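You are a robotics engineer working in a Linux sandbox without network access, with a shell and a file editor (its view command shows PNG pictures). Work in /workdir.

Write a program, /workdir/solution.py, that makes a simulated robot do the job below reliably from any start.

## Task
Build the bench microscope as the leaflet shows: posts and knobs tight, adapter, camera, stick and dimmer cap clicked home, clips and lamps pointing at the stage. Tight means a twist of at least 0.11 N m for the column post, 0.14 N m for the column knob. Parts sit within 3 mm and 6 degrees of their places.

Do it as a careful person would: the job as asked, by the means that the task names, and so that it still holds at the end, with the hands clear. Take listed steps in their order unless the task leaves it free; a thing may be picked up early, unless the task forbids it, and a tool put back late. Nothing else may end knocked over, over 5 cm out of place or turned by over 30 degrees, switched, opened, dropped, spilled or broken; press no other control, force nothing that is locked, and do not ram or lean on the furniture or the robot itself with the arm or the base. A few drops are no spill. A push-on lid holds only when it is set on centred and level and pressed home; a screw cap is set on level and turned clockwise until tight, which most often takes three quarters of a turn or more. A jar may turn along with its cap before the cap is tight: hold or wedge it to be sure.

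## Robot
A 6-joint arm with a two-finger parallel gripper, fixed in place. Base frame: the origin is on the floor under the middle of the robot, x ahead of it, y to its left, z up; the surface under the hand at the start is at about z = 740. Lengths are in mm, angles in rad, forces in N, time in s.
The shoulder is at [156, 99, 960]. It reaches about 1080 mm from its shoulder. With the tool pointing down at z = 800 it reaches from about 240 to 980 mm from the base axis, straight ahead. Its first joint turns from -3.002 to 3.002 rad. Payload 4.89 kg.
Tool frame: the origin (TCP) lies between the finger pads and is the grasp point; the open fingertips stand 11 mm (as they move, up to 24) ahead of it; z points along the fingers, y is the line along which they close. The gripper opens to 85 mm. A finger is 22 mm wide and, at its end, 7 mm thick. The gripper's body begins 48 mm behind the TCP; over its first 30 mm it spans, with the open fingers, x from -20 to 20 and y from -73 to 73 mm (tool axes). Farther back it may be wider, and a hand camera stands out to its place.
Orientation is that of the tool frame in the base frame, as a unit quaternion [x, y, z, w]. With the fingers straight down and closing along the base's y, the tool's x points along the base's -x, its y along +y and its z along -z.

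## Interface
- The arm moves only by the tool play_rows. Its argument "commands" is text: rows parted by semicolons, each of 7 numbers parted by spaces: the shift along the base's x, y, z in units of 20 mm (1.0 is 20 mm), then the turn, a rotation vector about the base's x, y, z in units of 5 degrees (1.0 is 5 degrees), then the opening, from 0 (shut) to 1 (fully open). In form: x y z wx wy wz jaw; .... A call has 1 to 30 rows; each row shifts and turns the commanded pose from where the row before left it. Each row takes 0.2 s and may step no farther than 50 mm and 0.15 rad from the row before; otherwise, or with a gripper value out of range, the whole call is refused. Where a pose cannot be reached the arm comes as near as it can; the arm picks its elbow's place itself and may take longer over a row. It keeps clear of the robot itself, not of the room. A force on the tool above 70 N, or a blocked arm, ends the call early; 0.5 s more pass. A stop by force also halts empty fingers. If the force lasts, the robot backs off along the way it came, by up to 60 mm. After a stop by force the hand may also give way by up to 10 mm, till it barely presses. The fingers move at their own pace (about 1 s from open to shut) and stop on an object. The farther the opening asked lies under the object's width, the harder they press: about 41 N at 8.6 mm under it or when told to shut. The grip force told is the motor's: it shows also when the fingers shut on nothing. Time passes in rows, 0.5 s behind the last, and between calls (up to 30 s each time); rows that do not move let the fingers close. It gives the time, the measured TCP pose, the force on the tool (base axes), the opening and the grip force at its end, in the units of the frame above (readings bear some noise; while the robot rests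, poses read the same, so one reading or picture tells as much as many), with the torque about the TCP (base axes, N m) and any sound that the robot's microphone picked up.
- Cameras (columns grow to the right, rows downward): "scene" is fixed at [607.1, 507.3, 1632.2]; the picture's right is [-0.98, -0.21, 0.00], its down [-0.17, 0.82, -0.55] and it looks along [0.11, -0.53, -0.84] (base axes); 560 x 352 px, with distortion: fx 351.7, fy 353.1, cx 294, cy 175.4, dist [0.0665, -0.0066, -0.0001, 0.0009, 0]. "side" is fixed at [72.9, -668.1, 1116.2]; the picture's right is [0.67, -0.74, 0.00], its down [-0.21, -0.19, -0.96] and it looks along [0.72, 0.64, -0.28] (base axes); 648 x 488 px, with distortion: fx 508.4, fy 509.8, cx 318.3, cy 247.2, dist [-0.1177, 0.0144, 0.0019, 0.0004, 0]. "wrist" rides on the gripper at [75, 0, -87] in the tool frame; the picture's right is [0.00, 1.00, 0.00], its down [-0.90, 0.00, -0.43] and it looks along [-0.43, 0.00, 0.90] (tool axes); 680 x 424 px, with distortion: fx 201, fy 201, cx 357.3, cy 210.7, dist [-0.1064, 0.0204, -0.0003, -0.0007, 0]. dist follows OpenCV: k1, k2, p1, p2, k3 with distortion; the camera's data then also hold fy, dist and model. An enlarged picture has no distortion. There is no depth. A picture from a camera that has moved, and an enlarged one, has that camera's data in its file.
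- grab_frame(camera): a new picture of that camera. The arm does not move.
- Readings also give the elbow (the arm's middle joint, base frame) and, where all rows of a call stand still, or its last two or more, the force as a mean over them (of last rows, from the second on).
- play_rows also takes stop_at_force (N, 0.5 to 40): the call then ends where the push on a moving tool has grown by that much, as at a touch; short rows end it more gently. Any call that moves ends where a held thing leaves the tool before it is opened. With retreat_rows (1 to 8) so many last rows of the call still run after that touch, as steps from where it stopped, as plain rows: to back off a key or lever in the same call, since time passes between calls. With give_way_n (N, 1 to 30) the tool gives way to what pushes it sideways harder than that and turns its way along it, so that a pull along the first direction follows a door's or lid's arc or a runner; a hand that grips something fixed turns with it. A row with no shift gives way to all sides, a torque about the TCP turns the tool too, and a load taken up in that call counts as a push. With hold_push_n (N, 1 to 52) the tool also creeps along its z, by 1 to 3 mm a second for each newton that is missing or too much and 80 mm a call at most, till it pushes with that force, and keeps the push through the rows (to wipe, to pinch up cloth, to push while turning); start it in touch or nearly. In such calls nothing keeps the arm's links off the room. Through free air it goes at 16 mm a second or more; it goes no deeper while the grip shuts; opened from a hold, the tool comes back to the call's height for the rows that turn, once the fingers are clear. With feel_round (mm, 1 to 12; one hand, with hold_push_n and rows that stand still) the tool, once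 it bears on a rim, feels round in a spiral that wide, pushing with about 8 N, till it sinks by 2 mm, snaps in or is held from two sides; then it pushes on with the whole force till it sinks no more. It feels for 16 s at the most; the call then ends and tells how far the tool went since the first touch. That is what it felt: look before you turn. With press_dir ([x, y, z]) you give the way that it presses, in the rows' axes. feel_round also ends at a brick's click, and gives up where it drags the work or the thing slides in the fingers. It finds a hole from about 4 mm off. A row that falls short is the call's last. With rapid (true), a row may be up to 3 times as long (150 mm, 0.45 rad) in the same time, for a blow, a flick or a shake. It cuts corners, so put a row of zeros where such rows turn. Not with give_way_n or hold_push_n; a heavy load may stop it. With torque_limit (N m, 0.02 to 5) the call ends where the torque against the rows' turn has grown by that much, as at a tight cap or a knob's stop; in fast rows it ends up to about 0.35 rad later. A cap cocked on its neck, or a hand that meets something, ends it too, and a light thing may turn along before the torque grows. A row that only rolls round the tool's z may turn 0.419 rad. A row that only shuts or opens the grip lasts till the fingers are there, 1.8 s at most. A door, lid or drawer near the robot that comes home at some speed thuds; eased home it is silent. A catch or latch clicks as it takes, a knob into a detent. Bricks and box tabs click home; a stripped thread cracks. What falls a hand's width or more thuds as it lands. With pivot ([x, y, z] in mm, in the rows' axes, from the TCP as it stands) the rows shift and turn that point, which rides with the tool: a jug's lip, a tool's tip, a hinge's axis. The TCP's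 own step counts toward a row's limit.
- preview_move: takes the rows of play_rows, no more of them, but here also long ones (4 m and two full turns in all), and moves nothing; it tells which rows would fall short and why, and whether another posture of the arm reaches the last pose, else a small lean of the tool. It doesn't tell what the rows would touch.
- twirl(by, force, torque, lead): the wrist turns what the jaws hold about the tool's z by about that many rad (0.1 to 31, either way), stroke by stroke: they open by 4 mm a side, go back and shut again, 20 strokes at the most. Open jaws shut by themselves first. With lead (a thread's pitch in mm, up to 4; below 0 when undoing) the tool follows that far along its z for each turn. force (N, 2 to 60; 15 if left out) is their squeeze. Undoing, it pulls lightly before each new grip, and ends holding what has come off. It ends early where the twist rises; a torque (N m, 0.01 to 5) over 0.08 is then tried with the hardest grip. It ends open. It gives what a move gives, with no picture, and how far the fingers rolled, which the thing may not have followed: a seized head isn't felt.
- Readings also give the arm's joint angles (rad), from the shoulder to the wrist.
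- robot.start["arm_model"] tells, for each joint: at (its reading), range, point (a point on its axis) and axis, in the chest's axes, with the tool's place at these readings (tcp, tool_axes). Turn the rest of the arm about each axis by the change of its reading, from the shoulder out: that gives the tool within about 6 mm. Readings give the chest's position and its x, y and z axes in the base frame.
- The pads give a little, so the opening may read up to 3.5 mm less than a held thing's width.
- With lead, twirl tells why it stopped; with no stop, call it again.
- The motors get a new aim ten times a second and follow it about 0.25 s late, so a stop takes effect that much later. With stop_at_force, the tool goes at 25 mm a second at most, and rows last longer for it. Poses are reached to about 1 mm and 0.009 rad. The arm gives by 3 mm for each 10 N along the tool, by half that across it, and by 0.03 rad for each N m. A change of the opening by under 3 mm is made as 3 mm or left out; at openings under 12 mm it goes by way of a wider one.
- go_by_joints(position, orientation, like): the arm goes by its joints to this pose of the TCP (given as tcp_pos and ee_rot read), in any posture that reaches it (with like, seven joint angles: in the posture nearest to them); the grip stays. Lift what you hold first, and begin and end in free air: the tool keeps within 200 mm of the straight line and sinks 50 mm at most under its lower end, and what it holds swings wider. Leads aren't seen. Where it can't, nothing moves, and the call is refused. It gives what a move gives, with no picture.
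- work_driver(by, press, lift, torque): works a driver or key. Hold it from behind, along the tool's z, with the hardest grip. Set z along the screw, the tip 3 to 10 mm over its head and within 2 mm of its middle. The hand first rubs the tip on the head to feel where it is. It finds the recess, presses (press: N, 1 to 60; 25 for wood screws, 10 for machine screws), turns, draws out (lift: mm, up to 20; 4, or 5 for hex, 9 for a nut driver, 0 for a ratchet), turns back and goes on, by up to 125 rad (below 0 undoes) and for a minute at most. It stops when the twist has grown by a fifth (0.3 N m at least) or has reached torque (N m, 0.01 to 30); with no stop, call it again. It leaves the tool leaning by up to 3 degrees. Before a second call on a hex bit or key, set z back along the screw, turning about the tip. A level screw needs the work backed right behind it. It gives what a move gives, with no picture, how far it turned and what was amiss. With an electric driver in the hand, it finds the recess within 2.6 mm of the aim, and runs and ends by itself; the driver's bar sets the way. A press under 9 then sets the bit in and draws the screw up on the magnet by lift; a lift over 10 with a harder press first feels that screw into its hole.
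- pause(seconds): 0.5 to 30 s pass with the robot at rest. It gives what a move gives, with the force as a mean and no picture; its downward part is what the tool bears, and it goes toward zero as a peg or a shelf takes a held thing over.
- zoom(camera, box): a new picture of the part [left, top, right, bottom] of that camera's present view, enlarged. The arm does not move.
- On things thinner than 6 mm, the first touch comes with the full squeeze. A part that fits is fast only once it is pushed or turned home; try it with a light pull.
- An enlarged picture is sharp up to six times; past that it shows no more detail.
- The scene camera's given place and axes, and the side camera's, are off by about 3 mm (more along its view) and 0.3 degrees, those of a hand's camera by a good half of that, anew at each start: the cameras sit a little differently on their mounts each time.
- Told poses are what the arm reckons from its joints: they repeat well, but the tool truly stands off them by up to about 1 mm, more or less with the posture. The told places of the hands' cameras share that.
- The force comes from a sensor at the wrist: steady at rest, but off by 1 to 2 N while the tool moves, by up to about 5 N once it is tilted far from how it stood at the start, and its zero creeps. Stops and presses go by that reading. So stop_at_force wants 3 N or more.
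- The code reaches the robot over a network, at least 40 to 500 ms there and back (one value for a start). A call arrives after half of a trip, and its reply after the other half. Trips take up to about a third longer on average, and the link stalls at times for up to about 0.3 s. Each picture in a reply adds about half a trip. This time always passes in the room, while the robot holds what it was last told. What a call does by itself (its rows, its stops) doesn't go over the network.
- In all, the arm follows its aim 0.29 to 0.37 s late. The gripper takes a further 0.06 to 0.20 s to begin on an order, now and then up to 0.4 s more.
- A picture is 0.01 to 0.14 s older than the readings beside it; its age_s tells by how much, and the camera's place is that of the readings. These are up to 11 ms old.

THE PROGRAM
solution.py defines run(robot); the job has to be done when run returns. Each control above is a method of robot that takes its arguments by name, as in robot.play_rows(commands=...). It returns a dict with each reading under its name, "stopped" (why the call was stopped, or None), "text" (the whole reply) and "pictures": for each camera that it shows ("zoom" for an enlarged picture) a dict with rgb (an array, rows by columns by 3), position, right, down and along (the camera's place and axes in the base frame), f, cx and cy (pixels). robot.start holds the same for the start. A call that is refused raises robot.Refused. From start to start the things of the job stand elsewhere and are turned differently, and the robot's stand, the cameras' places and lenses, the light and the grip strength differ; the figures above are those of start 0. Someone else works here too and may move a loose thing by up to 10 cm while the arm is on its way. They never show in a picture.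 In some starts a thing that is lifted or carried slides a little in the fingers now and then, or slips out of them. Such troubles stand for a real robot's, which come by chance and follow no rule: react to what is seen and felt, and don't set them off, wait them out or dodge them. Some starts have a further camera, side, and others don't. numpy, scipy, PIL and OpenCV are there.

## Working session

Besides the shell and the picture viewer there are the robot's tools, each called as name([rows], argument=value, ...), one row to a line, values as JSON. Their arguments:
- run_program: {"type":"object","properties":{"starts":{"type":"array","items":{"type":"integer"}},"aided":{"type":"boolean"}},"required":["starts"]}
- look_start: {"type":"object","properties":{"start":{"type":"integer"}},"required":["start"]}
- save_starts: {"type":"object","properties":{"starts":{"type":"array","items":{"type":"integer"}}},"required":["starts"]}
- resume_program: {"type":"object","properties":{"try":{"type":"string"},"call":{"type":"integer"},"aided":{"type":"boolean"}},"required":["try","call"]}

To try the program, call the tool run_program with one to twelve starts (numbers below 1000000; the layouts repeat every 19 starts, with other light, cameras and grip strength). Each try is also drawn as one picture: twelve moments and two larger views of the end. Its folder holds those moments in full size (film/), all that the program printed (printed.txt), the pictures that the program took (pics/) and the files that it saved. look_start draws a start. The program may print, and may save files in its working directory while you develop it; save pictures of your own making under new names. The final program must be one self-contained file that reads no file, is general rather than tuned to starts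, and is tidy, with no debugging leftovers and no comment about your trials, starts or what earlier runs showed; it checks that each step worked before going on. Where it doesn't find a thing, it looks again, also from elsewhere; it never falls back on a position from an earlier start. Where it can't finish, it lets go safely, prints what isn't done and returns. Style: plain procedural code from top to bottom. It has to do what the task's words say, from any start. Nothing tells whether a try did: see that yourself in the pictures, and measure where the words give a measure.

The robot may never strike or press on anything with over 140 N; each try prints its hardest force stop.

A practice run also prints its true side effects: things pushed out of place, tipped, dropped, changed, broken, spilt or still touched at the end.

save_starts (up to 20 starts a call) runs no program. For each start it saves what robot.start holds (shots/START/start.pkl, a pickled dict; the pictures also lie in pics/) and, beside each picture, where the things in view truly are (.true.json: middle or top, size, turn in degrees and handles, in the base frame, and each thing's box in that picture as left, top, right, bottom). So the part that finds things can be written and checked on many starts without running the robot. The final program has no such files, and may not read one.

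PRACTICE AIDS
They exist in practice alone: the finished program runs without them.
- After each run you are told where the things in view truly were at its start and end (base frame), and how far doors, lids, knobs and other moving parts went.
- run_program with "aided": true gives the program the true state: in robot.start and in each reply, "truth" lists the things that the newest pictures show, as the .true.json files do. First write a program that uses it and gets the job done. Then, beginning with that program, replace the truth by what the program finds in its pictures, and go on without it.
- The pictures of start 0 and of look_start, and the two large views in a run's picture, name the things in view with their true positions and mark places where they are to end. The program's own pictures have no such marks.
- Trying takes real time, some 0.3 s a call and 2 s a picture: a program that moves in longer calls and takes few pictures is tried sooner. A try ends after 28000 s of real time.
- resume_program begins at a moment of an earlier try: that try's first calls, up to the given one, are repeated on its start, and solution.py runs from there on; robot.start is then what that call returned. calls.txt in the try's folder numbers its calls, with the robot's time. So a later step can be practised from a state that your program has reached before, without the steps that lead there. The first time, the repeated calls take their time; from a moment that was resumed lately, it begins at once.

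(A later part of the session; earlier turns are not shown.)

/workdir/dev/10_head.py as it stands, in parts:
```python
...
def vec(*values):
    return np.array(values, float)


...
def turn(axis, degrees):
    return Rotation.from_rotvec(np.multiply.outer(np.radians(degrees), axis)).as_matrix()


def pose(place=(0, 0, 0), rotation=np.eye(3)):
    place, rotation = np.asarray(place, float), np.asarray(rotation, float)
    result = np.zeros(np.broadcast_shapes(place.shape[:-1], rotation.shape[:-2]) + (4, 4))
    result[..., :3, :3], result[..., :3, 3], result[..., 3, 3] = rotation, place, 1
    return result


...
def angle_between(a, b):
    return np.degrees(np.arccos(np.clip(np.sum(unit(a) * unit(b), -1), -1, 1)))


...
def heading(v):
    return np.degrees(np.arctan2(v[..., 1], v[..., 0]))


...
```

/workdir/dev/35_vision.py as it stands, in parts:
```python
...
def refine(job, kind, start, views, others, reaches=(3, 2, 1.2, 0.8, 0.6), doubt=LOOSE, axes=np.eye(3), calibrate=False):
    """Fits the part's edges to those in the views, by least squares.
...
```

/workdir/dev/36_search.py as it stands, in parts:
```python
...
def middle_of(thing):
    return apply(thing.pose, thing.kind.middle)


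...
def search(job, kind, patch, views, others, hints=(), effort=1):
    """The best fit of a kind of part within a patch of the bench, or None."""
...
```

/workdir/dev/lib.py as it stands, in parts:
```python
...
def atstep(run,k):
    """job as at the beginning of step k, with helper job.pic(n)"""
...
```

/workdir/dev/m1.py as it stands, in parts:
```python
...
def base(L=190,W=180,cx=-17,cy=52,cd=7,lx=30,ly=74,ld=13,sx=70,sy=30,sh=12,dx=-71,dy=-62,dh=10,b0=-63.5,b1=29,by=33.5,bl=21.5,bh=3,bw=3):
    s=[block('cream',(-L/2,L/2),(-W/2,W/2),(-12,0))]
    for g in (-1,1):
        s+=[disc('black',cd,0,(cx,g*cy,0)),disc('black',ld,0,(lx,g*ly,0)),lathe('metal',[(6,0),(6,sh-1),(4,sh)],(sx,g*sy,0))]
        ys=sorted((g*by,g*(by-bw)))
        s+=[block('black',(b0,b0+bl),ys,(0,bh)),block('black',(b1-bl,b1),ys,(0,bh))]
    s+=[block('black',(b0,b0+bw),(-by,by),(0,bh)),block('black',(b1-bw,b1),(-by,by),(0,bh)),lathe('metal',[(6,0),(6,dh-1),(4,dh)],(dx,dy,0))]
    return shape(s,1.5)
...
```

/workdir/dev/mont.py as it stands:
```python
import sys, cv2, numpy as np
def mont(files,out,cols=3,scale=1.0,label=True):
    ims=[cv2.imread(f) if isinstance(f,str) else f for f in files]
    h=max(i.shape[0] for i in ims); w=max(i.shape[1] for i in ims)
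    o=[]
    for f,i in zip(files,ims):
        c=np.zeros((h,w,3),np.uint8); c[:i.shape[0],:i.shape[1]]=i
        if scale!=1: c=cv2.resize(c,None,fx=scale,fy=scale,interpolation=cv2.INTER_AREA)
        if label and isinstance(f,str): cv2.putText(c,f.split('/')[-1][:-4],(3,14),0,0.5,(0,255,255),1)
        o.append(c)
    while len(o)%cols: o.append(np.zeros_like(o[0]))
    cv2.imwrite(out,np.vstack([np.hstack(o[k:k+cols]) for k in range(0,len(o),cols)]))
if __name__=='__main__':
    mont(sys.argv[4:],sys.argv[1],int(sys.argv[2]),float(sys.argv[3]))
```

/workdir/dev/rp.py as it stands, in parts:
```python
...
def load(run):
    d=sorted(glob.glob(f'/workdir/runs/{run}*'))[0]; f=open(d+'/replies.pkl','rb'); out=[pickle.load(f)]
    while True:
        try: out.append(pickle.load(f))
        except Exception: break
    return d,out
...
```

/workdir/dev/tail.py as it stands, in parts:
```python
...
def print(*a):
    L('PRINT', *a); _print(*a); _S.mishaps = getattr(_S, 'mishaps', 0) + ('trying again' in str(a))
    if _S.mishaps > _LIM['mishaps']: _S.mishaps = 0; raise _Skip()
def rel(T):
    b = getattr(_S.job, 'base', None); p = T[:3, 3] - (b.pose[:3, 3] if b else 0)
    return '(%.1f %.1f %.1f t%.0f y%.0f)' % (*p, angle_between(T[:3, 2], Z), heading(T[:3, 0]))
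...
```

```bash
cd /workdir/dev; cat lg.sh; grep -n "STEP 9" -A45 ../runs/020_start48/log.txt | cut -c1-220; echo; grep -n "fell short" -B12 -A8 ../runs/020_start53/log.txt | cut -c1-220
```

```text
#!/bin/bash
# lg.sh RUN 'step regex' [max lines]
awk -v pat="$2" '/== STEP/{on=($0 ~ pat)} on||pat==""' /workdir/runs/$1/log.txt | sed -E "s/play_rows \{'stop_at_force': 4.5\}/T/; s/play_rows \{'hold_push_n': ([0-9]+), 'feel_round': [0-9]+\}/FEEL\1/; s/play_rows \{'hold_push_n': ([0-9]+)\}/PUSH\1/; s/stopped in row [0-9]+: //; s/TOUCH; the comm[a-z ]*//; s/it sank and bears again[a-z ,]*/sank/; s/ +/ /g; s/ \[\]$//; s/^ ?[0-9]+ c/c/" | cut -c1-${4:-170} | head -${3:-60}
124: 968 c433 p122 == STEP 9 side lamp cpu 85 real 1345 mem 330
125- 978 c439 p125 inspect True 0.50 (150.1 -339.3 -6.8 t98 y-129) moved 1.0 
126- 978 c439 p125 plan 0.1s None
127- 978 c439 p125 plan 1.3s cost 14.3 w18 lean 60 open 28/54 tilt 30/60 at [ 0.  17.9 33.3] to (29.9 74.0 -11.0 t0 y-48)
128- 978 c439 p125 plan 0.0s None
129- 978 c439 p125 plan 1.2s cost 14.3 w18 lean 60 open 28/54 tilt 30/60 at [ 0.  17.9 33.3] to (29.9 74.0 -11.0 t0 y-48)
130- 978 c439 p125 plan 0.0s None
131- 978 c439 p125 plan 1.2s cost 14.4 w18 lean 60 open 28/54 tilt 30/60 at [ 0.  17.9 33.3] to (29.9 74.0 -11.0 t0 y-48)
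132- 978 c439 p125 plan 0.1s None
133- 978 c439 p125 plan 1.1s cost 14.5 w8 lean 330 open 18/44 tilt 61/30 at [ -4.7 -17.6  51.3] to (29.9 74.0 -11.0 t0 y-123)
134- 978 c439 p125 plan 0.1s cost 10.1 w18 lean 240 open 28/28 tilt 25/33 at [  5.8 -21.6  20. ] to (-62.9 -206.0 -9.0 t90 y180)
135-1000 c447 p126 picked w 17.8 last look q0.55 s1.00 [ 0.3 -0.1  0. ] err [-0.1  0.  -0.5]
136-1004 c450 p127 grip ok w 17.8 0.63 0.63 0.53 0.67 0.55 [-0.1 -0.2 -0.1] [ 0.7 -0.3  0.8]
137-1014 c454 p128 grip ok w 17.8 0.60 0.61 0.57 0.63 0.64 [0.1 0.8 0. ] [ 0.3  0.3 -0. ]
138-1019 c456 p128     play_rows {'stop_at_force': 4.5} [ -69.2 -226.4   11.9] F [0.5, -0.7, 1.9] w 17.8 stopped in row 9: TOUCH; the commanded pos []
139-1034 c465 p131 inspect True 0.55 (-62.5 -205.6 -8.4 t92 y-179) moved 1.1 
140-1034 c465 p131 plan 0.2s cost 13.2 w18 lean 60 open 28/54 tilt 32/60 at [ -0.  -19.   33.9] to (29.9 74.0 -11.0 t0 y132)
141-1052 c473 p132 picked w 17.8 last look q0.62 s1.00 [-0.3  0.1 -0.1] err [-0.7  0.  -0.5]
142-1056 c476 p133 grip ok w 17.8 0.77 0.77 0.70 0.50 0.65 [-0.3 -0.1  0.1] [-0.5  0.9  0.9]
143-1069 c481 p134 grip ok w 17.8 0.76 0.77 0.77 0.57 0.75 [-0.  -0.   0.2] [-0.3 -0.5  0.2]
144-1069 c482 p135 sighted e0.84 s0.47 [ 0.5  0.6 -0. ]
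145-1075 c485 p135     play_rows {'stop_at_force': 4.5} [43.7 87.6 31.9] F [0.1, -1.5, -0.2] w 17.8 stopped in row 7: TOUCH; the commanded pos []
146-1076 c486 p135     play_rows {'hold_push_n': 9} [43.4 87.5 21.9] F [-0.2, -1.4, 2.5] w 17.8  []
147-1076 c486 p135 sink True off [-0.3  0.2 -1.9] F [-0.2 -1.4  2.5]
148-1089 c494 p137 inspect True 0.69 (30.8 74.2 -11.8 t1 y131) moved 1.7 misfit 0.9 -0.8 1.3 -105.8
149-1089 c494 p137 plan 0.2s cost 6.7 w18 lean 0 open 28/28 tilt 1/0 at [-7.2 -1.9 41.7] to (30.9 74.1 -11.0 t0 y-123)
150-1104 c502 p138 picked w 17.5 last look q0.74 s0.88 [-0.2  0.2 -0.1] err [-0.   0.  -0.2]
151-1112 c505 p138     play_rows {'hold_push_n': 9} [36.3 77.3 33. ] F [2.9, -10.0, 7.3] w 17.5  []
152-1114 c506 p138     play_rows {'hold_push_n': 18} [35.8 76.6 31.7] F [-1.9, -13.7, 17.6] w 17.5  []
153-1116 c508 p138 sink False off [ 2.8 -4.   2.4] F [  0.7 -10.6   8.7]
154-1119 c510 p138 PRINT side lamp: the arm fell short; trying again
155-1128 c515 p140 inspect False 0.69 (30.9 74.1 -11.0 t4 y-126) moved 0.0 misfit 1.0 0.0 3.9 -2.7
156-1199 c565 p165 STOCK cpu 14 cap:0.81 plate:0.91 clip:0.73 clip:0.74 post:0.64 post:0.66 tube:0.87 tube:0.87 lamp:0.77 arm:0.68 camera:0.55 monitor:0.65 light:0.62 lens:0.68 adapter:0.73 knob:0.72 knob:0.68 stick:0.62
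157-1224 c571 p168 inspect False 0.33 (113.4 54.7 -11.9 t0 y169) moved 0.0 
158-1297 c621 p193 STOCK cpu 18 cap:0.81 plate:0.91 clip:0.73 clip:0.74 post:0.64 post:0.66 tube:0.87 tube:0.87 lamp:0.77 arm:0.62 camera:0.56 monitor:0.62 light:0.61 lens:0.67 adapter:0.73 knob:0.71 knob:0.65 stick:0.62
159-1326 c627 p196 inspect False 0.22 (30.2 51.2 6.3 t29 y11) moved 0.0 
160-1397 c677 p221 STOCK cpu 15 cap:0.81 plate:0.91 clip:0.73 clip:0.74 post:0.64 post:0.66 tube:0.87 tube:0.87 lamp:0.77 arm:0.61 camera:0.56 monitor:0.58 light:0.58 lens:0.64 adapter:0.68 knob:0.63 knob:0.67 stick:0.61
161-1428 c683 p224 inspect False 0.33 (-194.1 -459.3 -21.0 t6 y90) moved 0.0 
162-1428 c683 p224 == STEP 10 lens arm cpu 151 real 2666 mem 331
163-1499 c733 p249 STOCK cpu 11 cap:0.81 plate:0.91 clip:0.73 clip:0.74 post:0.64 post:0.66 tube:0.87 tube:0.87 lamp:0.77 arm:0.64 camera:0.53 monitor:0.62 light:0.61 lens:0.68 adapter:0.73 knob:0.62 knob:0.67 stick:0.53
164-1521 c739 p252 inspect True 0.64 (69.3 233.2 -18.1 t0 y-14) moved 2.2 
165-1521 c739 p252 plan 0.1s cost 3.7 w32 lean 0 open 42/42 tilt 0/0 at [-46.    0.   34.6] to (68.0 0.1 74.0 t0 y0)
166-1536 c747 p253 picked w 31.8 last look q0.77 s1.00 [-0. -0.  0.] err [ 0.2  0.  -0.5]
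167-1540 c750 p254 grip ok w 31.8 0.73 0.73 0.75 0.62 0.75 [-0.   0.  -0.1] [-0.1 -0.1  0.1]
168-1548 c756 p255 grip ok w 31.8 0.74 0.75 0.68 0.74 0.74 [ 0.2 -0.1 -0.1] [-0.  -0.2  0. ]
169-1548 c757 p256 PRINT lens arm: the base is no longer where it was; trying again

82- 695 c324 p96 plan 6.2s cost 3.1 w26 lean 0 open 36/36 tilt 0/0 at [ 0.   0.  70.2] to (68.0 -30.0 0.0 t0 y-15)
83- 713 c332 p97 picked w 25.6 last look q0.88 s1.00 [ 0.1 -0.  -0. ] err [0.3 0.  0.3]
84- 717 c335 p98 grip ok w 25.6 0.88 0.89 0.89 0.88 0.89 [-0.1  0.1 -0. ] [-0.2  0.1 -0. ]
85- 724 c341 p99 grip ok w 25.6 0.88 0.90 0.89 0.89 0.55 [-0.  -0.1  0.2] [-0.  -0.2 -0. ]
86- 724 c342 p100 sighted e0.88 s0.45 [ 0.5 -0.1  0. ]
87- 737 c347 p100 sink True off [ 0.4 -0.1  0.6] F [ 0.1 -0.2  2.3]
88- 745 c354 p102 inspect True 0.87 (67.9 -30.5 0.3 t0 y-72) moved 0.7 misfit 0.5 0.3 0.0 0.0
89- 745 c354 p102 == STEP 7 spacer tube cpu 68 real 949 mem 332
90- 754 c360 p105 inspect True 0.76 (-32.4 445.8 -13.6 t90 y-10) moved 0.5 
91- 754 c360 p105 plan 0.1s cost 10.1 w26 lean 60 open 36/36 tilt 30/60 at [15.   0.  82.1] to (68.0 30.0 0.0 t0 y60)
92- 769 c368 p106 picked w 25.2 last look q0.82 s0.92 [-0.5  0.1 -0. ] err [0.2 0.  0.2]
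93- 773 c371 p107 grip ok w 25.2 0.73 0.77 0.79 0.55 0.78 [-0.4  0.  -0.3] [ 0.2 -0.4  0.3]
94: 780 c374 p107 PRINT spacer tube: the arm fell short; trying again
95- 783 c377 p108 grip ok w 25.2 0.82 0.56 0.87 0.58 0.55 [ 0.5 -0.1  0.5] [0.  1.3 0. ]
96- 798 c383 p108     play_rows {'stop_at_force': 4.5} [ -49.6 -249.8   64.1] F [-0.2, 3.1, -1.3] w 25.2 stopped in row 9: TOUCH; the commanded pos []
97- 812 c393 p111 inspect True 0.83 (-63.5 -241.9 -17.7 t0 y-29) moved 1.3 
98- 812 c393 p111 plan 6.8s cost 3.3 w26 lean 0 open 36/36 tilt 0/0 at [ 0.   0.  70.2] to (68.0 30.0 0.0 t0 y-60)
99- 830 c401 p112 picked w 25.2 last look q0.87 s1.00 [ 0.1 -0.4 -0. ] err [ 0.1  0.  -0.4]
100- 835 c404 p113 grip ok w 25.2 0.89 0.88 0.89 0.85 0.88 [ 0.1 -0.1  0.1] [-0.2  0.1  0. ]
101- 842 c410 p114 grip ok w 25.2 0.86 0.86 0.85 0.86 0.82 [-0.3 -0.1 -0.1] [0.1 0.1 0. ]
102- 842 c411 p115 sighted e0.80 s0.59 [ 0.2 -0.3  0. ]
```

View /workdir/runs/020_start48/film.png

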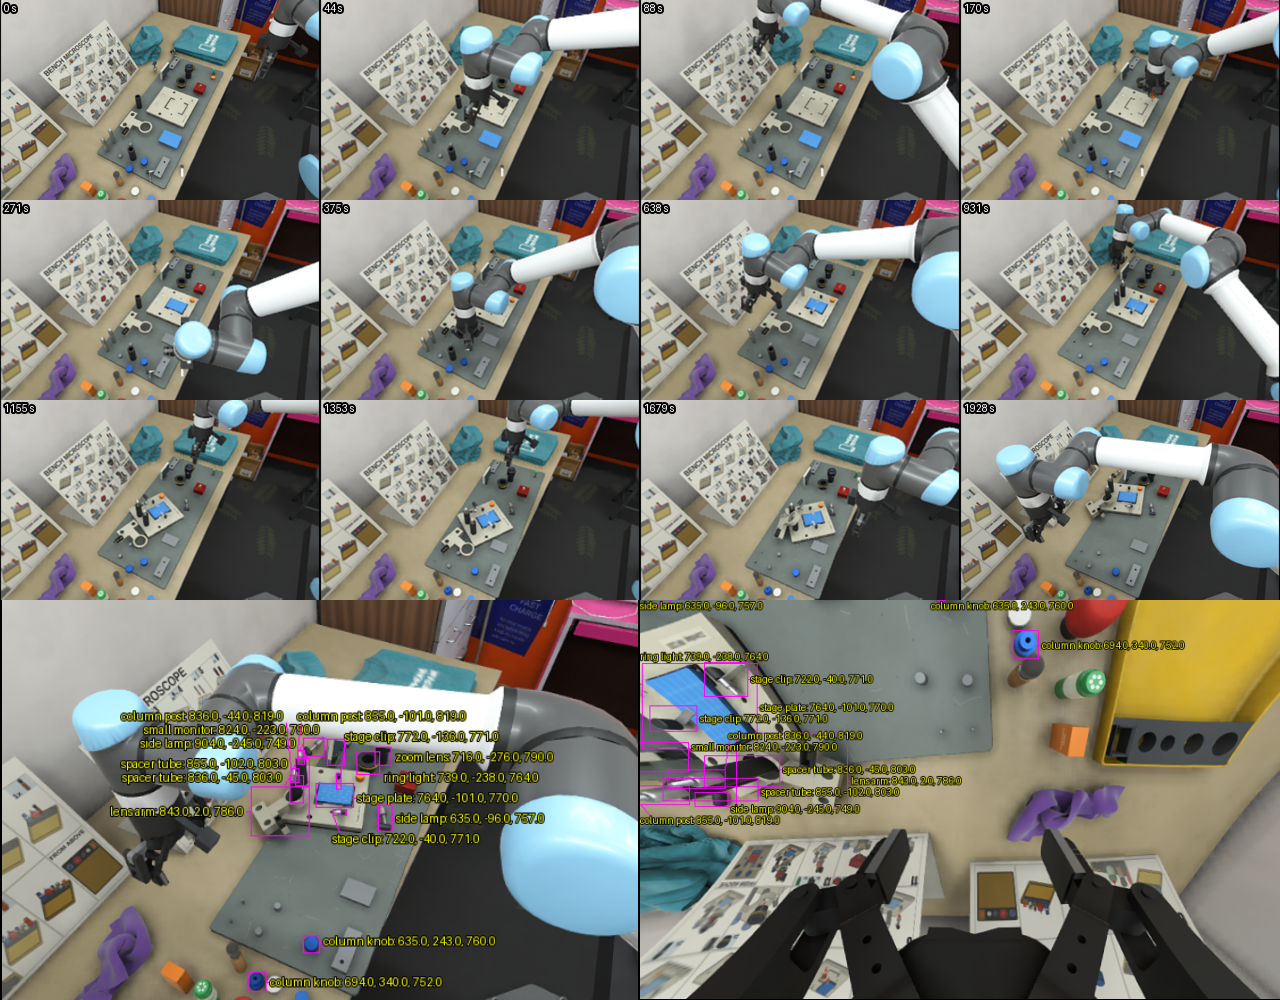

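```bash
cd /workdir/dev; export OMP_NUM_THREADS=1 OPENBLAS_NUM_THREADS=1; cat rp.py | head -30; cat > e.py <<'EOF'
from lib import *
for run,a,b in (('020_start48',498,513),('020_start53',370,376)):
    d,R=rp.load(run); job=atstep(run,7); B=job.base.pose[:3,3]
    for k in range(a,b):
        n,kw,r=R[k]
        if n=='zoom': print(k,'zoom'); continue
        T=pose(r['tcp_pos'],Rotation.from_quat(r['ee_rot']).as_matrix())
        rows=np.array([[float(v) for v in row.split()] for row in kw['commands'].split(';')]) if 'commands' in kw else np.zeros((1,7))
        ja=[v for key,v in r.items() if 'joint' in key]
        print(k,len(rows),'d',(rows[:,:3].sum(0)*20).round(1),'rot',(rows[:,3:6].sum(0)*5).round(1),'->',(T[:3,3]-B).round(1),'yaw %.0f tilt %.0f'%(heading(T[:3,0]),angle_between(T[:3,2],-Z)),'F',r['ft_force'],'w',r['gripper_width'],ja, (r['stopped'] or '')[:60], {x:y for x,y in kw.items() if x!='commands'})
    print(job.arm.ranges)
EOF
python e.py
```

```text
import pickle,sys,numpy as np,glob
def load(run):
    d=sorted(glob.glob(f'/workdir/runs/{run}*'))[0]; f=open(d+'/replies.pkl','rb'); out=[pickle.load(f)]
    while True:
        try: out.append(pickle.load(f))
        except Exception: break
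    return d,out
if __name__=='__main__':
    d,R=load(sys.argv[1]); a,b=int(sys.argv[2]),int(sys.argv[3])
    for k in range(a,min(b+1,len(R))):
        n,kw,r=R[k]
        if n=='zoom': print(k,'zoom'); continue
        s=''
        if 'commands' in kw:
            rows=np.array([[float(x) for x in row.split()] for row in kw['commands'].split(';')]); s='%d rows d%s j%.0f'%(len(rows),(rows[:,:3].sum(0)*20).round(1),rows[-1,6]*85)
        print(k,'%.1f'%r['t'],n[:5],s,{a:b for a,b in kw.items() if a not in('commands','press_dir')} or '',r['tcp_pos'],'F',r['ft_force'],'w',r['gripper_width'],r['gripper_force'],(r['stopped'] or '')[:int(sys.argv[4]) if len(sys.argv)>4 else 30])
498 3 d [  0.5   0.7 -10. ] rot [ 0.3  0.2 -0. ] -> [38.6 68.9 99.6] yaw 146 tilt 2 F [0.4, 0.1, 0.1] w 27.6 [[-0.204, 0.628, 0.0, 1.456, 2.061, 1.552, 0.386], [2.618, -3.316]]  {'stop_at_force': 4.5}
499 2 d [-0.6  0.3 -8.3] rot [-0.2 -0.1 -0. ] -> [38.  69.7 91.1] yaw 146 tilt 1 F [0.1, -0.4, 0.3] w 27.6 [[-0.201, 0.637, 0.0, 1.47, 2.087, 1.557, 0.389], [2.618, -3.316]]  {'stop_at_force': 4.5}
500 12 d [ -0.2  -0.2 -53.5] rot [ 0.3  0.1 -0. ] -> [37.7 69.3 37.2] yaw 146 tilt 2 F [0.0, -0.1, 0.5] w 27.6 [[-0.204, 0.709, 0.0, 1.503, 2.185, 1.552, 0.386], [2.618, -3.316]]  {'stop_at_force': 4.5}
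501 4 d [ 0.  0. -8.] rot [0. 0. 0.] -> [37.6 69.4 29.4] yaw 146 tilt 2 F [0.4, -0.1, 0.4] w 27.6 [[-0.204, 0.719, 0.0, 1.506, 2.201, 1.552, 0.386], [2.618, -3.316]]  {'stop_at_force': 4.5}
502 1 d [0. 0. 0.] rot [0. 0. 0.] -> [37.6 69.3 29.6] yaw 146 tilt 2 F [0.7, -0.1, 0.5] w 17.5 [[-0.204, 0.719, 0.0, 1.506, 2.201, 1.552, 0.386], [2.618, -3.316]]  {}
503 20 d [-4.4 12.2  0.7] rot [ -1.   -0.9 105.8] -> [36.9 77.7 33.5] yaw -111 tilt 3 F [6.1, -9.6, 3.2] w 17.8 [[-0.201, 0.691, 0.0, 1.569, 2.3, 1.524, -1.408], [4.363, -1.571]]  {}
504 1 d [ 0.   0.  -0.8] rot [0. 0. 0.] -> [36.8 77.7 33.6] yaw -110 tilt 4 F [4.4, -10.2, 5.7] w 17.8 [[-0.202, 0.691, 0.0, 1.569, 2.3, 1.522, -1.415], [4.363, -1.571]]  {'stop_at_force': 4.5}
505 4 d [0. 0. 0.] rot [0. 0. 0.] -> [36.3 77.3 33. ] yaw -110 tilt 4 F [2.9, -10.0, 7.3] w 17.5 [[-0.204, 0.689, 0.0, 1.576, 2.311, 1.518, -1.415], [4.363, -1.571]]  {'hold_push_n': 9, 'press_dir': [0, 0, -1]}
506 4 d [0. 0. 0.] rot [0. 0. 0.] -> [35.8 76.6 31.7] yaw -111 tilt 5 F [-1.9, -13.7, 17.6] w 17.5 [[-0.206, 0.688, 0.0, 1.588, 2.332, 1.513, -1.41], [4.363, -1.571]]  {'hold_push_n': 18, 'press_dir': [0, 0, -1]}
507 1 d [0.  0.  3.9] rot [0. 0. 0.] -> [35.9 77.1 32.5] yaw -111 tilt 4 F [2.0, -12.6, 11.0] w 17.5 [[-0.204, 0.689, 0.0, 1.583, 2.321, 1.52, -1.41], [4.363, -1.571]]  {}
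508 1 d [0.  0.  1.4] rot [0. 0. 0.] -> [36.  77.2 32.8] yaw -111 tilt 4 F [0.7, -10.6, 8.7] w 17.5 [[-0.202, 0.689, 0.0, 1.578, 2.314, 1.522, -1.41], [4.363, -1.571]]  {}
509 1 d [0. 0. 0.] rot [0. 0. 0.] -> [30.6 75.6 29.6] yaw -110 tilt 2 F [-13.6, -16.2, 7.0] w 28.3 [[-0.199, 0.691, 0.0, 1.578, 2.297, 1.541, -1.428], [4.363, -1.571]]  {}
510 2 d [ 0.  0. 12.] rot [0. 0. 0.] -> [32.3 82.3 39.5] yaw -108 tilt 0 F [-3.1, -0.8, 0.1] w 28.3 [[-0.182, 0.686, 0.0, 1.546, 2.241, 1.566, -1.431], [4.363, -1.571]]  {}
511 9 d [ 0.   0.  83.6] rot [0. 0. 0.] -> [ 32.5  81.6 122.5] yaw -108 tilt 0 F [0.3, -0.2, -0.1] w 28.3 [[-0.178, 0.586, 0.0, 1.468, 2.051, 1.576, -1.435], [4.363, -1.571]]  {}
512 13 d [10.  63.5  2. ] rot [  7.5 -11.5 -71.1] -> [ 43.4 145.6 123.8] yaw -179 tilt 11 F [-0.2, -0.1, 0.2] w 85.0 [[-0.096, 0.548, 0.0, 1.6, 2.34, 1.543, -0.105], [3.142, -2.967]]  {}
[[-2.96706  2.96706]
 [-1.65806  1.95477]
 [ 0.03491  2.86234]
 [-1.15192  4.76475]
 [-2.96706  2.96706]
 [-3.05433  3.05433]]
370 6 d [  0.    0.  112.9] rot [0. 0. 0.] -> [-45.4 365.1 130.6] yaw -98 tilt 29 F [0.5, -0.6, -0.6] w 25.2 [[0.227, 0.565, 0.0, 1.634, 2.403, 1.096, -1.148], [4.189, -1.92]]  {}
371 zoom
372 4 d [ 0.   0.  75.9] rot [0. 0. 0.] -> [-45.3 364.7 206.5] yaw -98 tilt 29 F [0.7, -0.5, -0.4] w 25.2 [[0.225, 0.473, 0.0, 1.559, 2.236, 1.096, -1.15], [4.189, -1.92]]  {}
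373 18 d [ 101.  -323.6   -1.3] rot [-81.9  40.8 -12.5] -> [ 56.5  41.5 205.5] yaw -119 tilt 61 F [2.6, 1.9, -0.2] w 25.2 [[0.14, 1.168, 0.0, 0.304, 0.641, 2.327, -0.569], [3.491, -2.443]]  {}
374 3 d [19.9  1.8  0. ] rot [0. 0. 0.] -> [ 67.2  41.6 204.9] yaw -119 tilt 61 F [2.6, 2.0, -0.2] w 25.2 [[0.14, 1.304, 0.0, 0.031, 0.506, 2.328, -0.571], [3.491, -2.443]]  {}
375 7 d [ 0.  0. 16.] rot [0. 0. 0.] -> [ 65.3  41.  220.1] yaw -119 tilt 60 F [2.7, 2.1, -0.6] w 25.2 [[0.14, 1.29, 0.0, 0.019, 0.49, 2.33, -0.578], [0.0, 0.0]]  {'stop_at_force': 8}
[[-2.96706  2.96706]
 [-1.65806  1.95477]
 [ 0.03491  2.86234]
 [-1.15192  4.76475]
 [-2.96706  2.96706]
 [-3.05433  3.05433]]
```

```bash
cd /workdir/runs; for d in 020_*; do echo $d $(stat -c '%w' $d/log.txt | cut -c12-19) $(stat -c '%y' $d/log.txt | cut -c12-19) $(grep 'STEP' $d/log.txt | tail -1 | cut -c1-90) slips $(grep -c SLIP $d/log.txt) thuds $(grep -c thud $d/log.txt); done; for d in 020_*; do echo $d $(grep -A12 'STEP 17' $d/log.txt | grep -E 'inspect' | tail -1 | sed 's/.*misfit//') '|' $(tail -8 $d/log.txt | grep inspect | tail -1| sed 's/.*misfit//'); done
```

```text
020_start48 14:15:02 15:21:43 1428 c683 p224 == STEP 10 lens arm cpu 151 real 2666 mem 331 slips 2 thuds 0
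020_start49 14:15:04 14:50:41 1781 c913 p252 == STEP 17 monitor cpu 128 real 2129 mem 337 slips 1 thuds 1
020_start50 14:15:02 14:50:27 1799 c926 p253 == STEP 17 monitor cpu 133 real 2116 mem 337 slips 0 thuds 0
020_start51 14:15:03 14:52:20 1919 c900 p232 == STEP 17 monitor cpu 135 real 2227 mem 333 slips 1 thuds 0
020_start52 14:15:14 14:52:45 1865 c871 p227 == STEP 17 monitor cpu 114 real 2209 mem 300 slips 2 thuds 0
020_start53 14:14:51 14:49:02 1757 c926 p237 == STEP 17 monitor cpu 115 real 2042 mem 342 slips 4 thuds 0
020_start54 14:14:52 14:51:49 1841 c931 p261 == STEP 17 monitor cpu 131 real 2207 mem 322 slips 4 thuds 1
020_start55 14:14:50 14:49:10 1691 c842 p222 == STEP 17 monitor cpu 116 real 2050 mem 337 slips 1 thuds 0
020_start56 14:14:51 14:52:03 1811 c864 p222 == STEP 17 monitor cpu 106 real 2222 mem 301 slips 1 thuds 0
020_start57 14:15:24 14:53:56 1872 c891 p230 == STEP 17 monitor cpu 118 real 2302 mem 331 slips 0 thuds 0
020_start48 |
020_start49 0.0 0.0 0.0 -0.1 | 0.0 0.0 0.0 -0.1
020_start50 0.0 -0.8 0.0 0.1 | 0.0 -0.8 0.0 0.1
020_start51 0.0 -0.3 0.0 -0.5 | 0.0 -0.3 0.0 -0.5
020_start52 0.0 -0.8 1.2 0.3 | 0.0 -0.8 1.2 0.3
020_start53 0.0 -0.1 2.4 0.2 | 0.0 -0.1 2.4 0.2
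020_start54 0.0 -0.6 0.0 -0.1 | 0.0 -0.6 0.0 -0.1
020_start55 0.0 -0.9 0.0 0.3 | 0.0 -0.9 0.0 0.3
020_start56 0.0 -0.7 0.0 0.3 | 0.0 -0.7 0.0 0.3
020_start57 0.0 -1.1 1.0 -0.3 | 0.0 -1.1 1.0 -0.3
```

```bash
cd /workdir/runs; grep -n "slipped out" -B7 -A14 020_start49/log.txt | cut -c1-190; echo; grep -n "did not close" -B5 -A14 020_start50/log.txt | cut -c1-190; echo;  grep -n "slipped out" -B5 -A24 020_start54/log.txt | cut -c1-190
```

```text
105- 732 c330 p96 inspect True 0.67 (68.3 30.5 0.3 t0 y151) moved 0.9 misfit 0.6 0.3 0.0 0.0
106- 732 c330 p96 == STEP 6 spacer tube cpu 70 real 991 mem 332
107- 740 c336 p99 inspect True 0.78 (204.2 102.3 -25.8 t0 y18) moved 0.6 
108- 740 c336 p99 plan 6.9s cost 3.4 w26 lean 15 open 36/36 tilt 15/15 at [ 2.5  0.  70.3] to (68.0 -30.0 0.0 t0 y-90)
109- 760 c345 p100 picked w 26.0 last look q0.74 s1.00 [-0.  -0.2 -0. ] err [ 0.5  0.  -0.1]
110- 764 c348 p101 grip ok w 26.0 0.82 0.84 0.85 0.57 0.51 [-0.1  0.1 -0. ] [ 0. -0.  0.]
111- 767 c349 p101     play_rows {} [ 73.  -30.9 192.5] F [1.5, 0.3, 1.4] w 0.0 stopped in row 13: the held thing left the tool; the command ['thud']
112: 767 c349 p101 PRINT spacer tube: the spacer tube slipped out of the fingers; trying again
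113- 831 c400 p126 STOCK cpu 8 cap:0.80 plate:0.89 clip:0.75 clip:0.73 post:0.72 post:0.67 tube:0.78 tube:0.66 arm:0.73 camera:0.58 monitor:0.66 light:0.65 lens:0.69 adapter:0.72 knob:0.74 k
114- 847 c406 p129 inspect True 0.78 (-137.9 290.2 -17.8 t0 y5) moved 0.3 
115- 847 c406 p129 plan 6.7s cost 3.4 w26 lean 15 open 36/36 tilt 15/15 at [ 2.5  0.7 70.3] to (68.0 -30.0 0.0 t0 y-105)
116- 866 c414 p130 picked w 26.0 last look q0.77 s1.00 [ 0.   0.1 -0. ] err [-0.1  0.   0.2]
117- 870 c417 p131 grip ok w 26.0 0.84 0.83 0.46 0.80 0.47 [-0.3 -0.  -0.1] [ 0.2 -0.1  0.1]
118- 878 c423 p132 grip ok w 26.0 0.85 0.51 0.87 0.38 0.85 [0.2 0.1 0.3] [-0.1 -0.1 -0. ]
119- 878 c424 p133 sighted e0.79 s0.47 [ 0.4 -0.3  0. ]
120- 891 c429 p133 sink True off [-0.2 -0.1 -0. ] F [1.8 0.3 3.4]
121- 903 c437 p135 inspect True 0.85 (69.2 -29.2 0.1 t0 y-104) moved 1.6 misfit 1.4 0.1 0.0 0.0
122- 903 c437 p135 == STEP 7 spacer tube cpu 93 real 1148 mem 332
123- 911 c443 p138 inspect True 0.79 (112.7 -16.9 -4.8 t90 y-91) moved 0.4 
124- 911 c443 p138 plan 0.1s cost 9.2 w26 lean 60 open 36/36 tilt 33/60 at [18.5  5.  32.4] to (68.0 30.0 0.0 t0 y15)
125- 930 c452 p139 picked w 25.2 last look q0.83 s1.00 [-0.5  0.  -0.2] err [-0.3  0.  -0.4]
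126- 934 c455 p140 grip ok w 25.2 0.78 0.80 0.78 0.72 0.64 [-0.1 -0.  -0. ] [0. 0. 0.]

48- 314 c184 p62 grip ok w 31.2 0.72 0.81 0.77 0.77 0.70 [-0.1  0.6 -0. ] [-0.6 -0.2 -0.8]
49- 324 c188 p63 grip ok w 31.2 0.77 0.70 0.65 0.72 0.69 [ 0.  -0.7  0. ] [-0.4 -0.1 -0.1]
50- 328 c190 p63     play_rows {'stop_at_force': 4.5} [ -96.4 -263.7    9.4] F [0.4, -0.3, -0.1] w 31.2 stopped in row 9: TOUCH; the commanded pos []
51- 343 c199 p66 inspect True 0.64 (-111.9 -258.5 -11.3 t89 y84) moved 0.6 
52- 343 c199 p66 plan 0.2s cost 10.5 w13 lean 330 open 23/23 tilt 59/30 at [ 0.  16.7 43.4] to (-18.0 52.0 -10.0 t0 y-90)
53: 359 c208 p67 PRINT stage clip: the fingers did not close on the stage clip; trying again
54- 424 c259 p92 STOCK cpu 18 cap:0.83 plate:0.92 clip:0.74 clip:0.59 arm:0.70 camera:0.54 monitor:0.65 light:0.66 lens:0.67 tube:0.77 tube:0.50 adapter:0.76 knob:0.73 knob:0.68 stick:0.62 r
55- 451 c265 p95 inspect True 0.67 (-3.1 -279.6 -14.1 t82 y160) moved 0.6 
56- 451 c265 p95 plan 0.2s cost 15.2 w13 lean 60 open 31/23 tilt 22/60 at [ 0.  18.6 40.5] to (-18.0 52.0 -10.0 t0 y-90)
57- 468 c273 p96 picked w 12.8 last look q0.74 s1.00 [-0.1 -0.5  0. ] err [-0.   0.  -0.4]
58- 472 c276 p97 grip ok w 12.8 0.69 0.70 0.51 0.73 0.70 [-0.  -0.1 -0. ] [-0.1  0.6 -0. ]
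59- 484 c281 p98 grip ok w 12.8 0.73 0.64 0.42 0.68 0.42 [0.4 0.7 0.3] [ 0.7 -0.1 -0.4]
60- 484 c282 p99 sighted e0.84 s0.30 [ 0.4 -0.3  0. ]
61- 491 c287 p99 sink True off [ 0.3 -0.2  0. ] F [-0.1 -0.8  0.8]
62- 501 c294 p101 inspect True 0.76 (-17.5 51.6 -9.6 t0 y-95) moved 0.9 misfit 0.6 0.4 0.0 -4.7
63- 501 c294 p101 plan 0.3s cost 4.1 w13 lean 0 open 23/23 tilt 0/0 at [ 0.   0.  43.7] to (-17.5 51.6 -10.0 t0 y-90)
64- 516 c302 p102 picked w 12.8 last look q0.77 s0.95 [-0.1 -0.5 -0.1] err [ 0.1  0.  -0.5]
65- 519 c304 p102 sink True off [-0.2 -0.3  0.3] F [0.1 0.2 2.6]
66- 530 c311 p104 inspect True 0.75 (-17.5 51.8 -10.0 t0 y-90) moved 0.2 misfit 0.5 0.0 0.0 -0.1
67- 530 c311 p104 == STEP 4 column post cpu 81 real 667 mem 322

233-1675 c823 p223 inspect True 0.57 (-94.3 -304.6 -18.1 t0 y0) moved 0.8 
234-1675 c823 p223 plan 0.4s cost 2.6 w8 lean 0 open 18/18 tilt 0/0 at [ 0.  0. 39.] to (-18.9 0.3 185.5 t0 y-0)
235-1691 c831 p224 picked w 8.2 last look q0.71 s1.00 [-0.1 -0.5  0. ] err [-0.1  0.  -0.2]
236-1696 c834 p225 grip ok w 8.2 0.63 0.32 0.33 0.34 0.35 [-0. -0.  0.] [ 0. -0. -0.]
237-1700 c836 p225     play_rows {} [ -24.7 -103.8  253.1] F [-0.4, -0.3, 0.7] w 0.0 stopped in row 6: the held thing left the tool; the commande ['thud']
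238:1700 c836 p225 PRINT stick: the stick slipped out of the fingers; trying again
239-1707 c841 p227 support True 0.82 (-17.9 1.5 150.5 t1 y180) moved 1.2 
240-1776 c893 p252 STOCK cpu 5 cap:0.82 plate:0.89 clip:0.76 clip:0.76 post:0.65 post:0.67 tube:0.86 tube:0.86 lamp:0.62 lamp:0.66 arm:0.66 knob:0.76 knob:0.75 light:0.85 lens:0.76 adapter:0
241-1793 c899 p255 inspect True 0.55 (-43.1 -188.7 -17.6 t0 y1) moved 0.3 
242-1793 c899 p255 plan 0.2s cost 2.4 w17 lean 0 open 27/27 tilt 0/0 at [ 0.  0. 39.] to (-18.7 1.6 185.7 t0 y-0)
243-1808 c907 p256 picked w 16.7 last look q0.57 s1.00 [ 0.2  0.1 -0. ] err [ 0.2  0.  -0.1]
244-1812 c910 p257 grip ok w 16.7 0.51 0.42 0.42 0.28 0.33 [-0.   0.1  0.1] [-0.  -0.3 -0. ]
245-1819 c915 p258 grip ok w 16.7 0.40 0.38 0.39 0.33 0.40 [ 0.  -0.   0.1] [ 0.  -0.4 -0. ]
246-1819 c916 p259 sighted e0.94 s0.82 [ 0.4 -0.6  0. ]
247-1826 c920 p259     play_rows {'stop_at_force': 4.5} [-18.4   0.8 227.7] F [0.9, 0.7, 1.9] w 16.7 stopped in row 5: TOUCH; the commanded pos []
248-1827 c921 p259     play_rows {'hold_push_n': 9} [-18.4   0.5 226.9] F [-0.5, 0.7, 9.7] w 16.7  []
249-1830 c923 p259     play_rows {'hold_push_n': 20} [-18.5   0.4 225.6] F [-2.3, 0.4, 17.6] w 16.7  ['snap']
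250-1831 c924 p259 sink True off [-0.4 -0.6  1.2] F [0.2 0.3 6.6]
251-1841 c931 p261 inspect True 0.67 (-19.6 0.9 186.9 t0 y1) moved 1.6 misfit 0.0 1.2 0.0 0.8
252-1841 c931 p261 == STEP 17 monitor cpu 131 real 2207 mem 322
253-1847 c935 p263 support True 0.62 (68.8 0.9 74.3 t1 y-0) moved 0.2 
254-1853 c939 p265 inspect True 0.61 (42.2 60.0 93.4 t0 y-0) moved 0.2 misfit 0.0 -0.6 0.0 -0.1
255-1855 c940 p265 PRINT The microscope is built.
256-1855 c940 p265 END cpu 131
```

```bash
cd /workdir/dev; export OMP_NUM_THREADS=1 OPENBLAS_NUM_THREADS=1; grep -h "sighted" ../runs/019*/log.txt ../runs/020*/log.txt | sed -E 's/.*sighted e([0-9.]+) s([0-9.]+).*/\1 \2/' | sort -n | head -12 | tr '\n' ';'; echo; cat > e.py <<'EOF'
from lib import *
import glob
for d in sorted(glob.glob('/workdir/runs/020*')):
    d,R=rp.load(d.split('/')[-1])
    for k in range(1,len(R)):
        n,kw,r=R[k]
        if n=='play_rows' and len(kw)==1 and R[k-1][0]=='play_rows' and len(R[k-1][1]['commands'].split(';'))==1 and R[k-1][1]['commands'].endswith('0.0000') and R[k+1][0]!='zoom' and r['gripper_width']>2:
            rows=np.array([[float(v) for v in row.split()] for row in kw['commands'].split(';')])
            print(d[-2:],k,'rot %.0f'%(rows[:,5].sum()*5),r['ft_force'],r['wrist_torque'],r['gripper_width'])
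job=atstep('020_start48',9); s=pickle.load(open(job.d+'/stock2.pkl','rb'))
job.views=[job.pic(n) for n in range(s['pics']-s['views']+1,s['pics']+1)]
old=job.base.pose.copy(); built=[job.base]+[st.part for st in job.steps if st.done]
stays = refine(job, job.base.kind, old, job.views, built[1:], (1, 0.8), vec(0.5, 0.5, 0.01, 0.01, 0.01, 0.3)); print(stays.edges)
job.slabs.pop(); t0=time.time()
f=search(job, job.base.kind, (old[:3, 3], 120, 120), job.views, []); print(f and (job.rel(f.pose),f.belief,f.edges),time.time()-t0)
f=search(job, job.base.kind, (old[:3, 3], 160, 160), job.views, [],effort=4); print(f and (job.rel(f.pose),f.belief,f.edges),time.time()-t0)
if f:
  for yaw in (0,90,180,270):
    g=refine(job, job.base.kind, pose((*middle_of(f)[:2], old[2, 3]), turn(Z, heading(f.pose[:3,0])+yaw)), job.views, [], (6, 4, 3, 2, 1.2, 0.8), vec(10, 10, 0.01, 0.01, 0.01, 10)); print(job.rel(g.pose),g.edges)
EOF
python e.py
```

```text
0.00 0.00;0.00 0.00;0.06 0.21;0.12 0.15;0.16 0.10;0.49 0.21;0.53 0.22;0.54 0.39;0.55 0.38;0.56 0.41;0.56 0.81;0.58 0.42;Traceback (most recent call last):
  File "/workdir/dev/e.py", line 7, in <module>
    if n=='play_rows' and len(kw)==1 and R[k-1][0]=='play_rows' and len(R[k-1][1]['commands'].split(';'))==1 and R[k-1][1]['commands'].endswith('0.0000') and R[k+1][0]!='zoom' and r['gripper_width']>2:
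                                         ~~~~~~^^^
KeyError: 0
```

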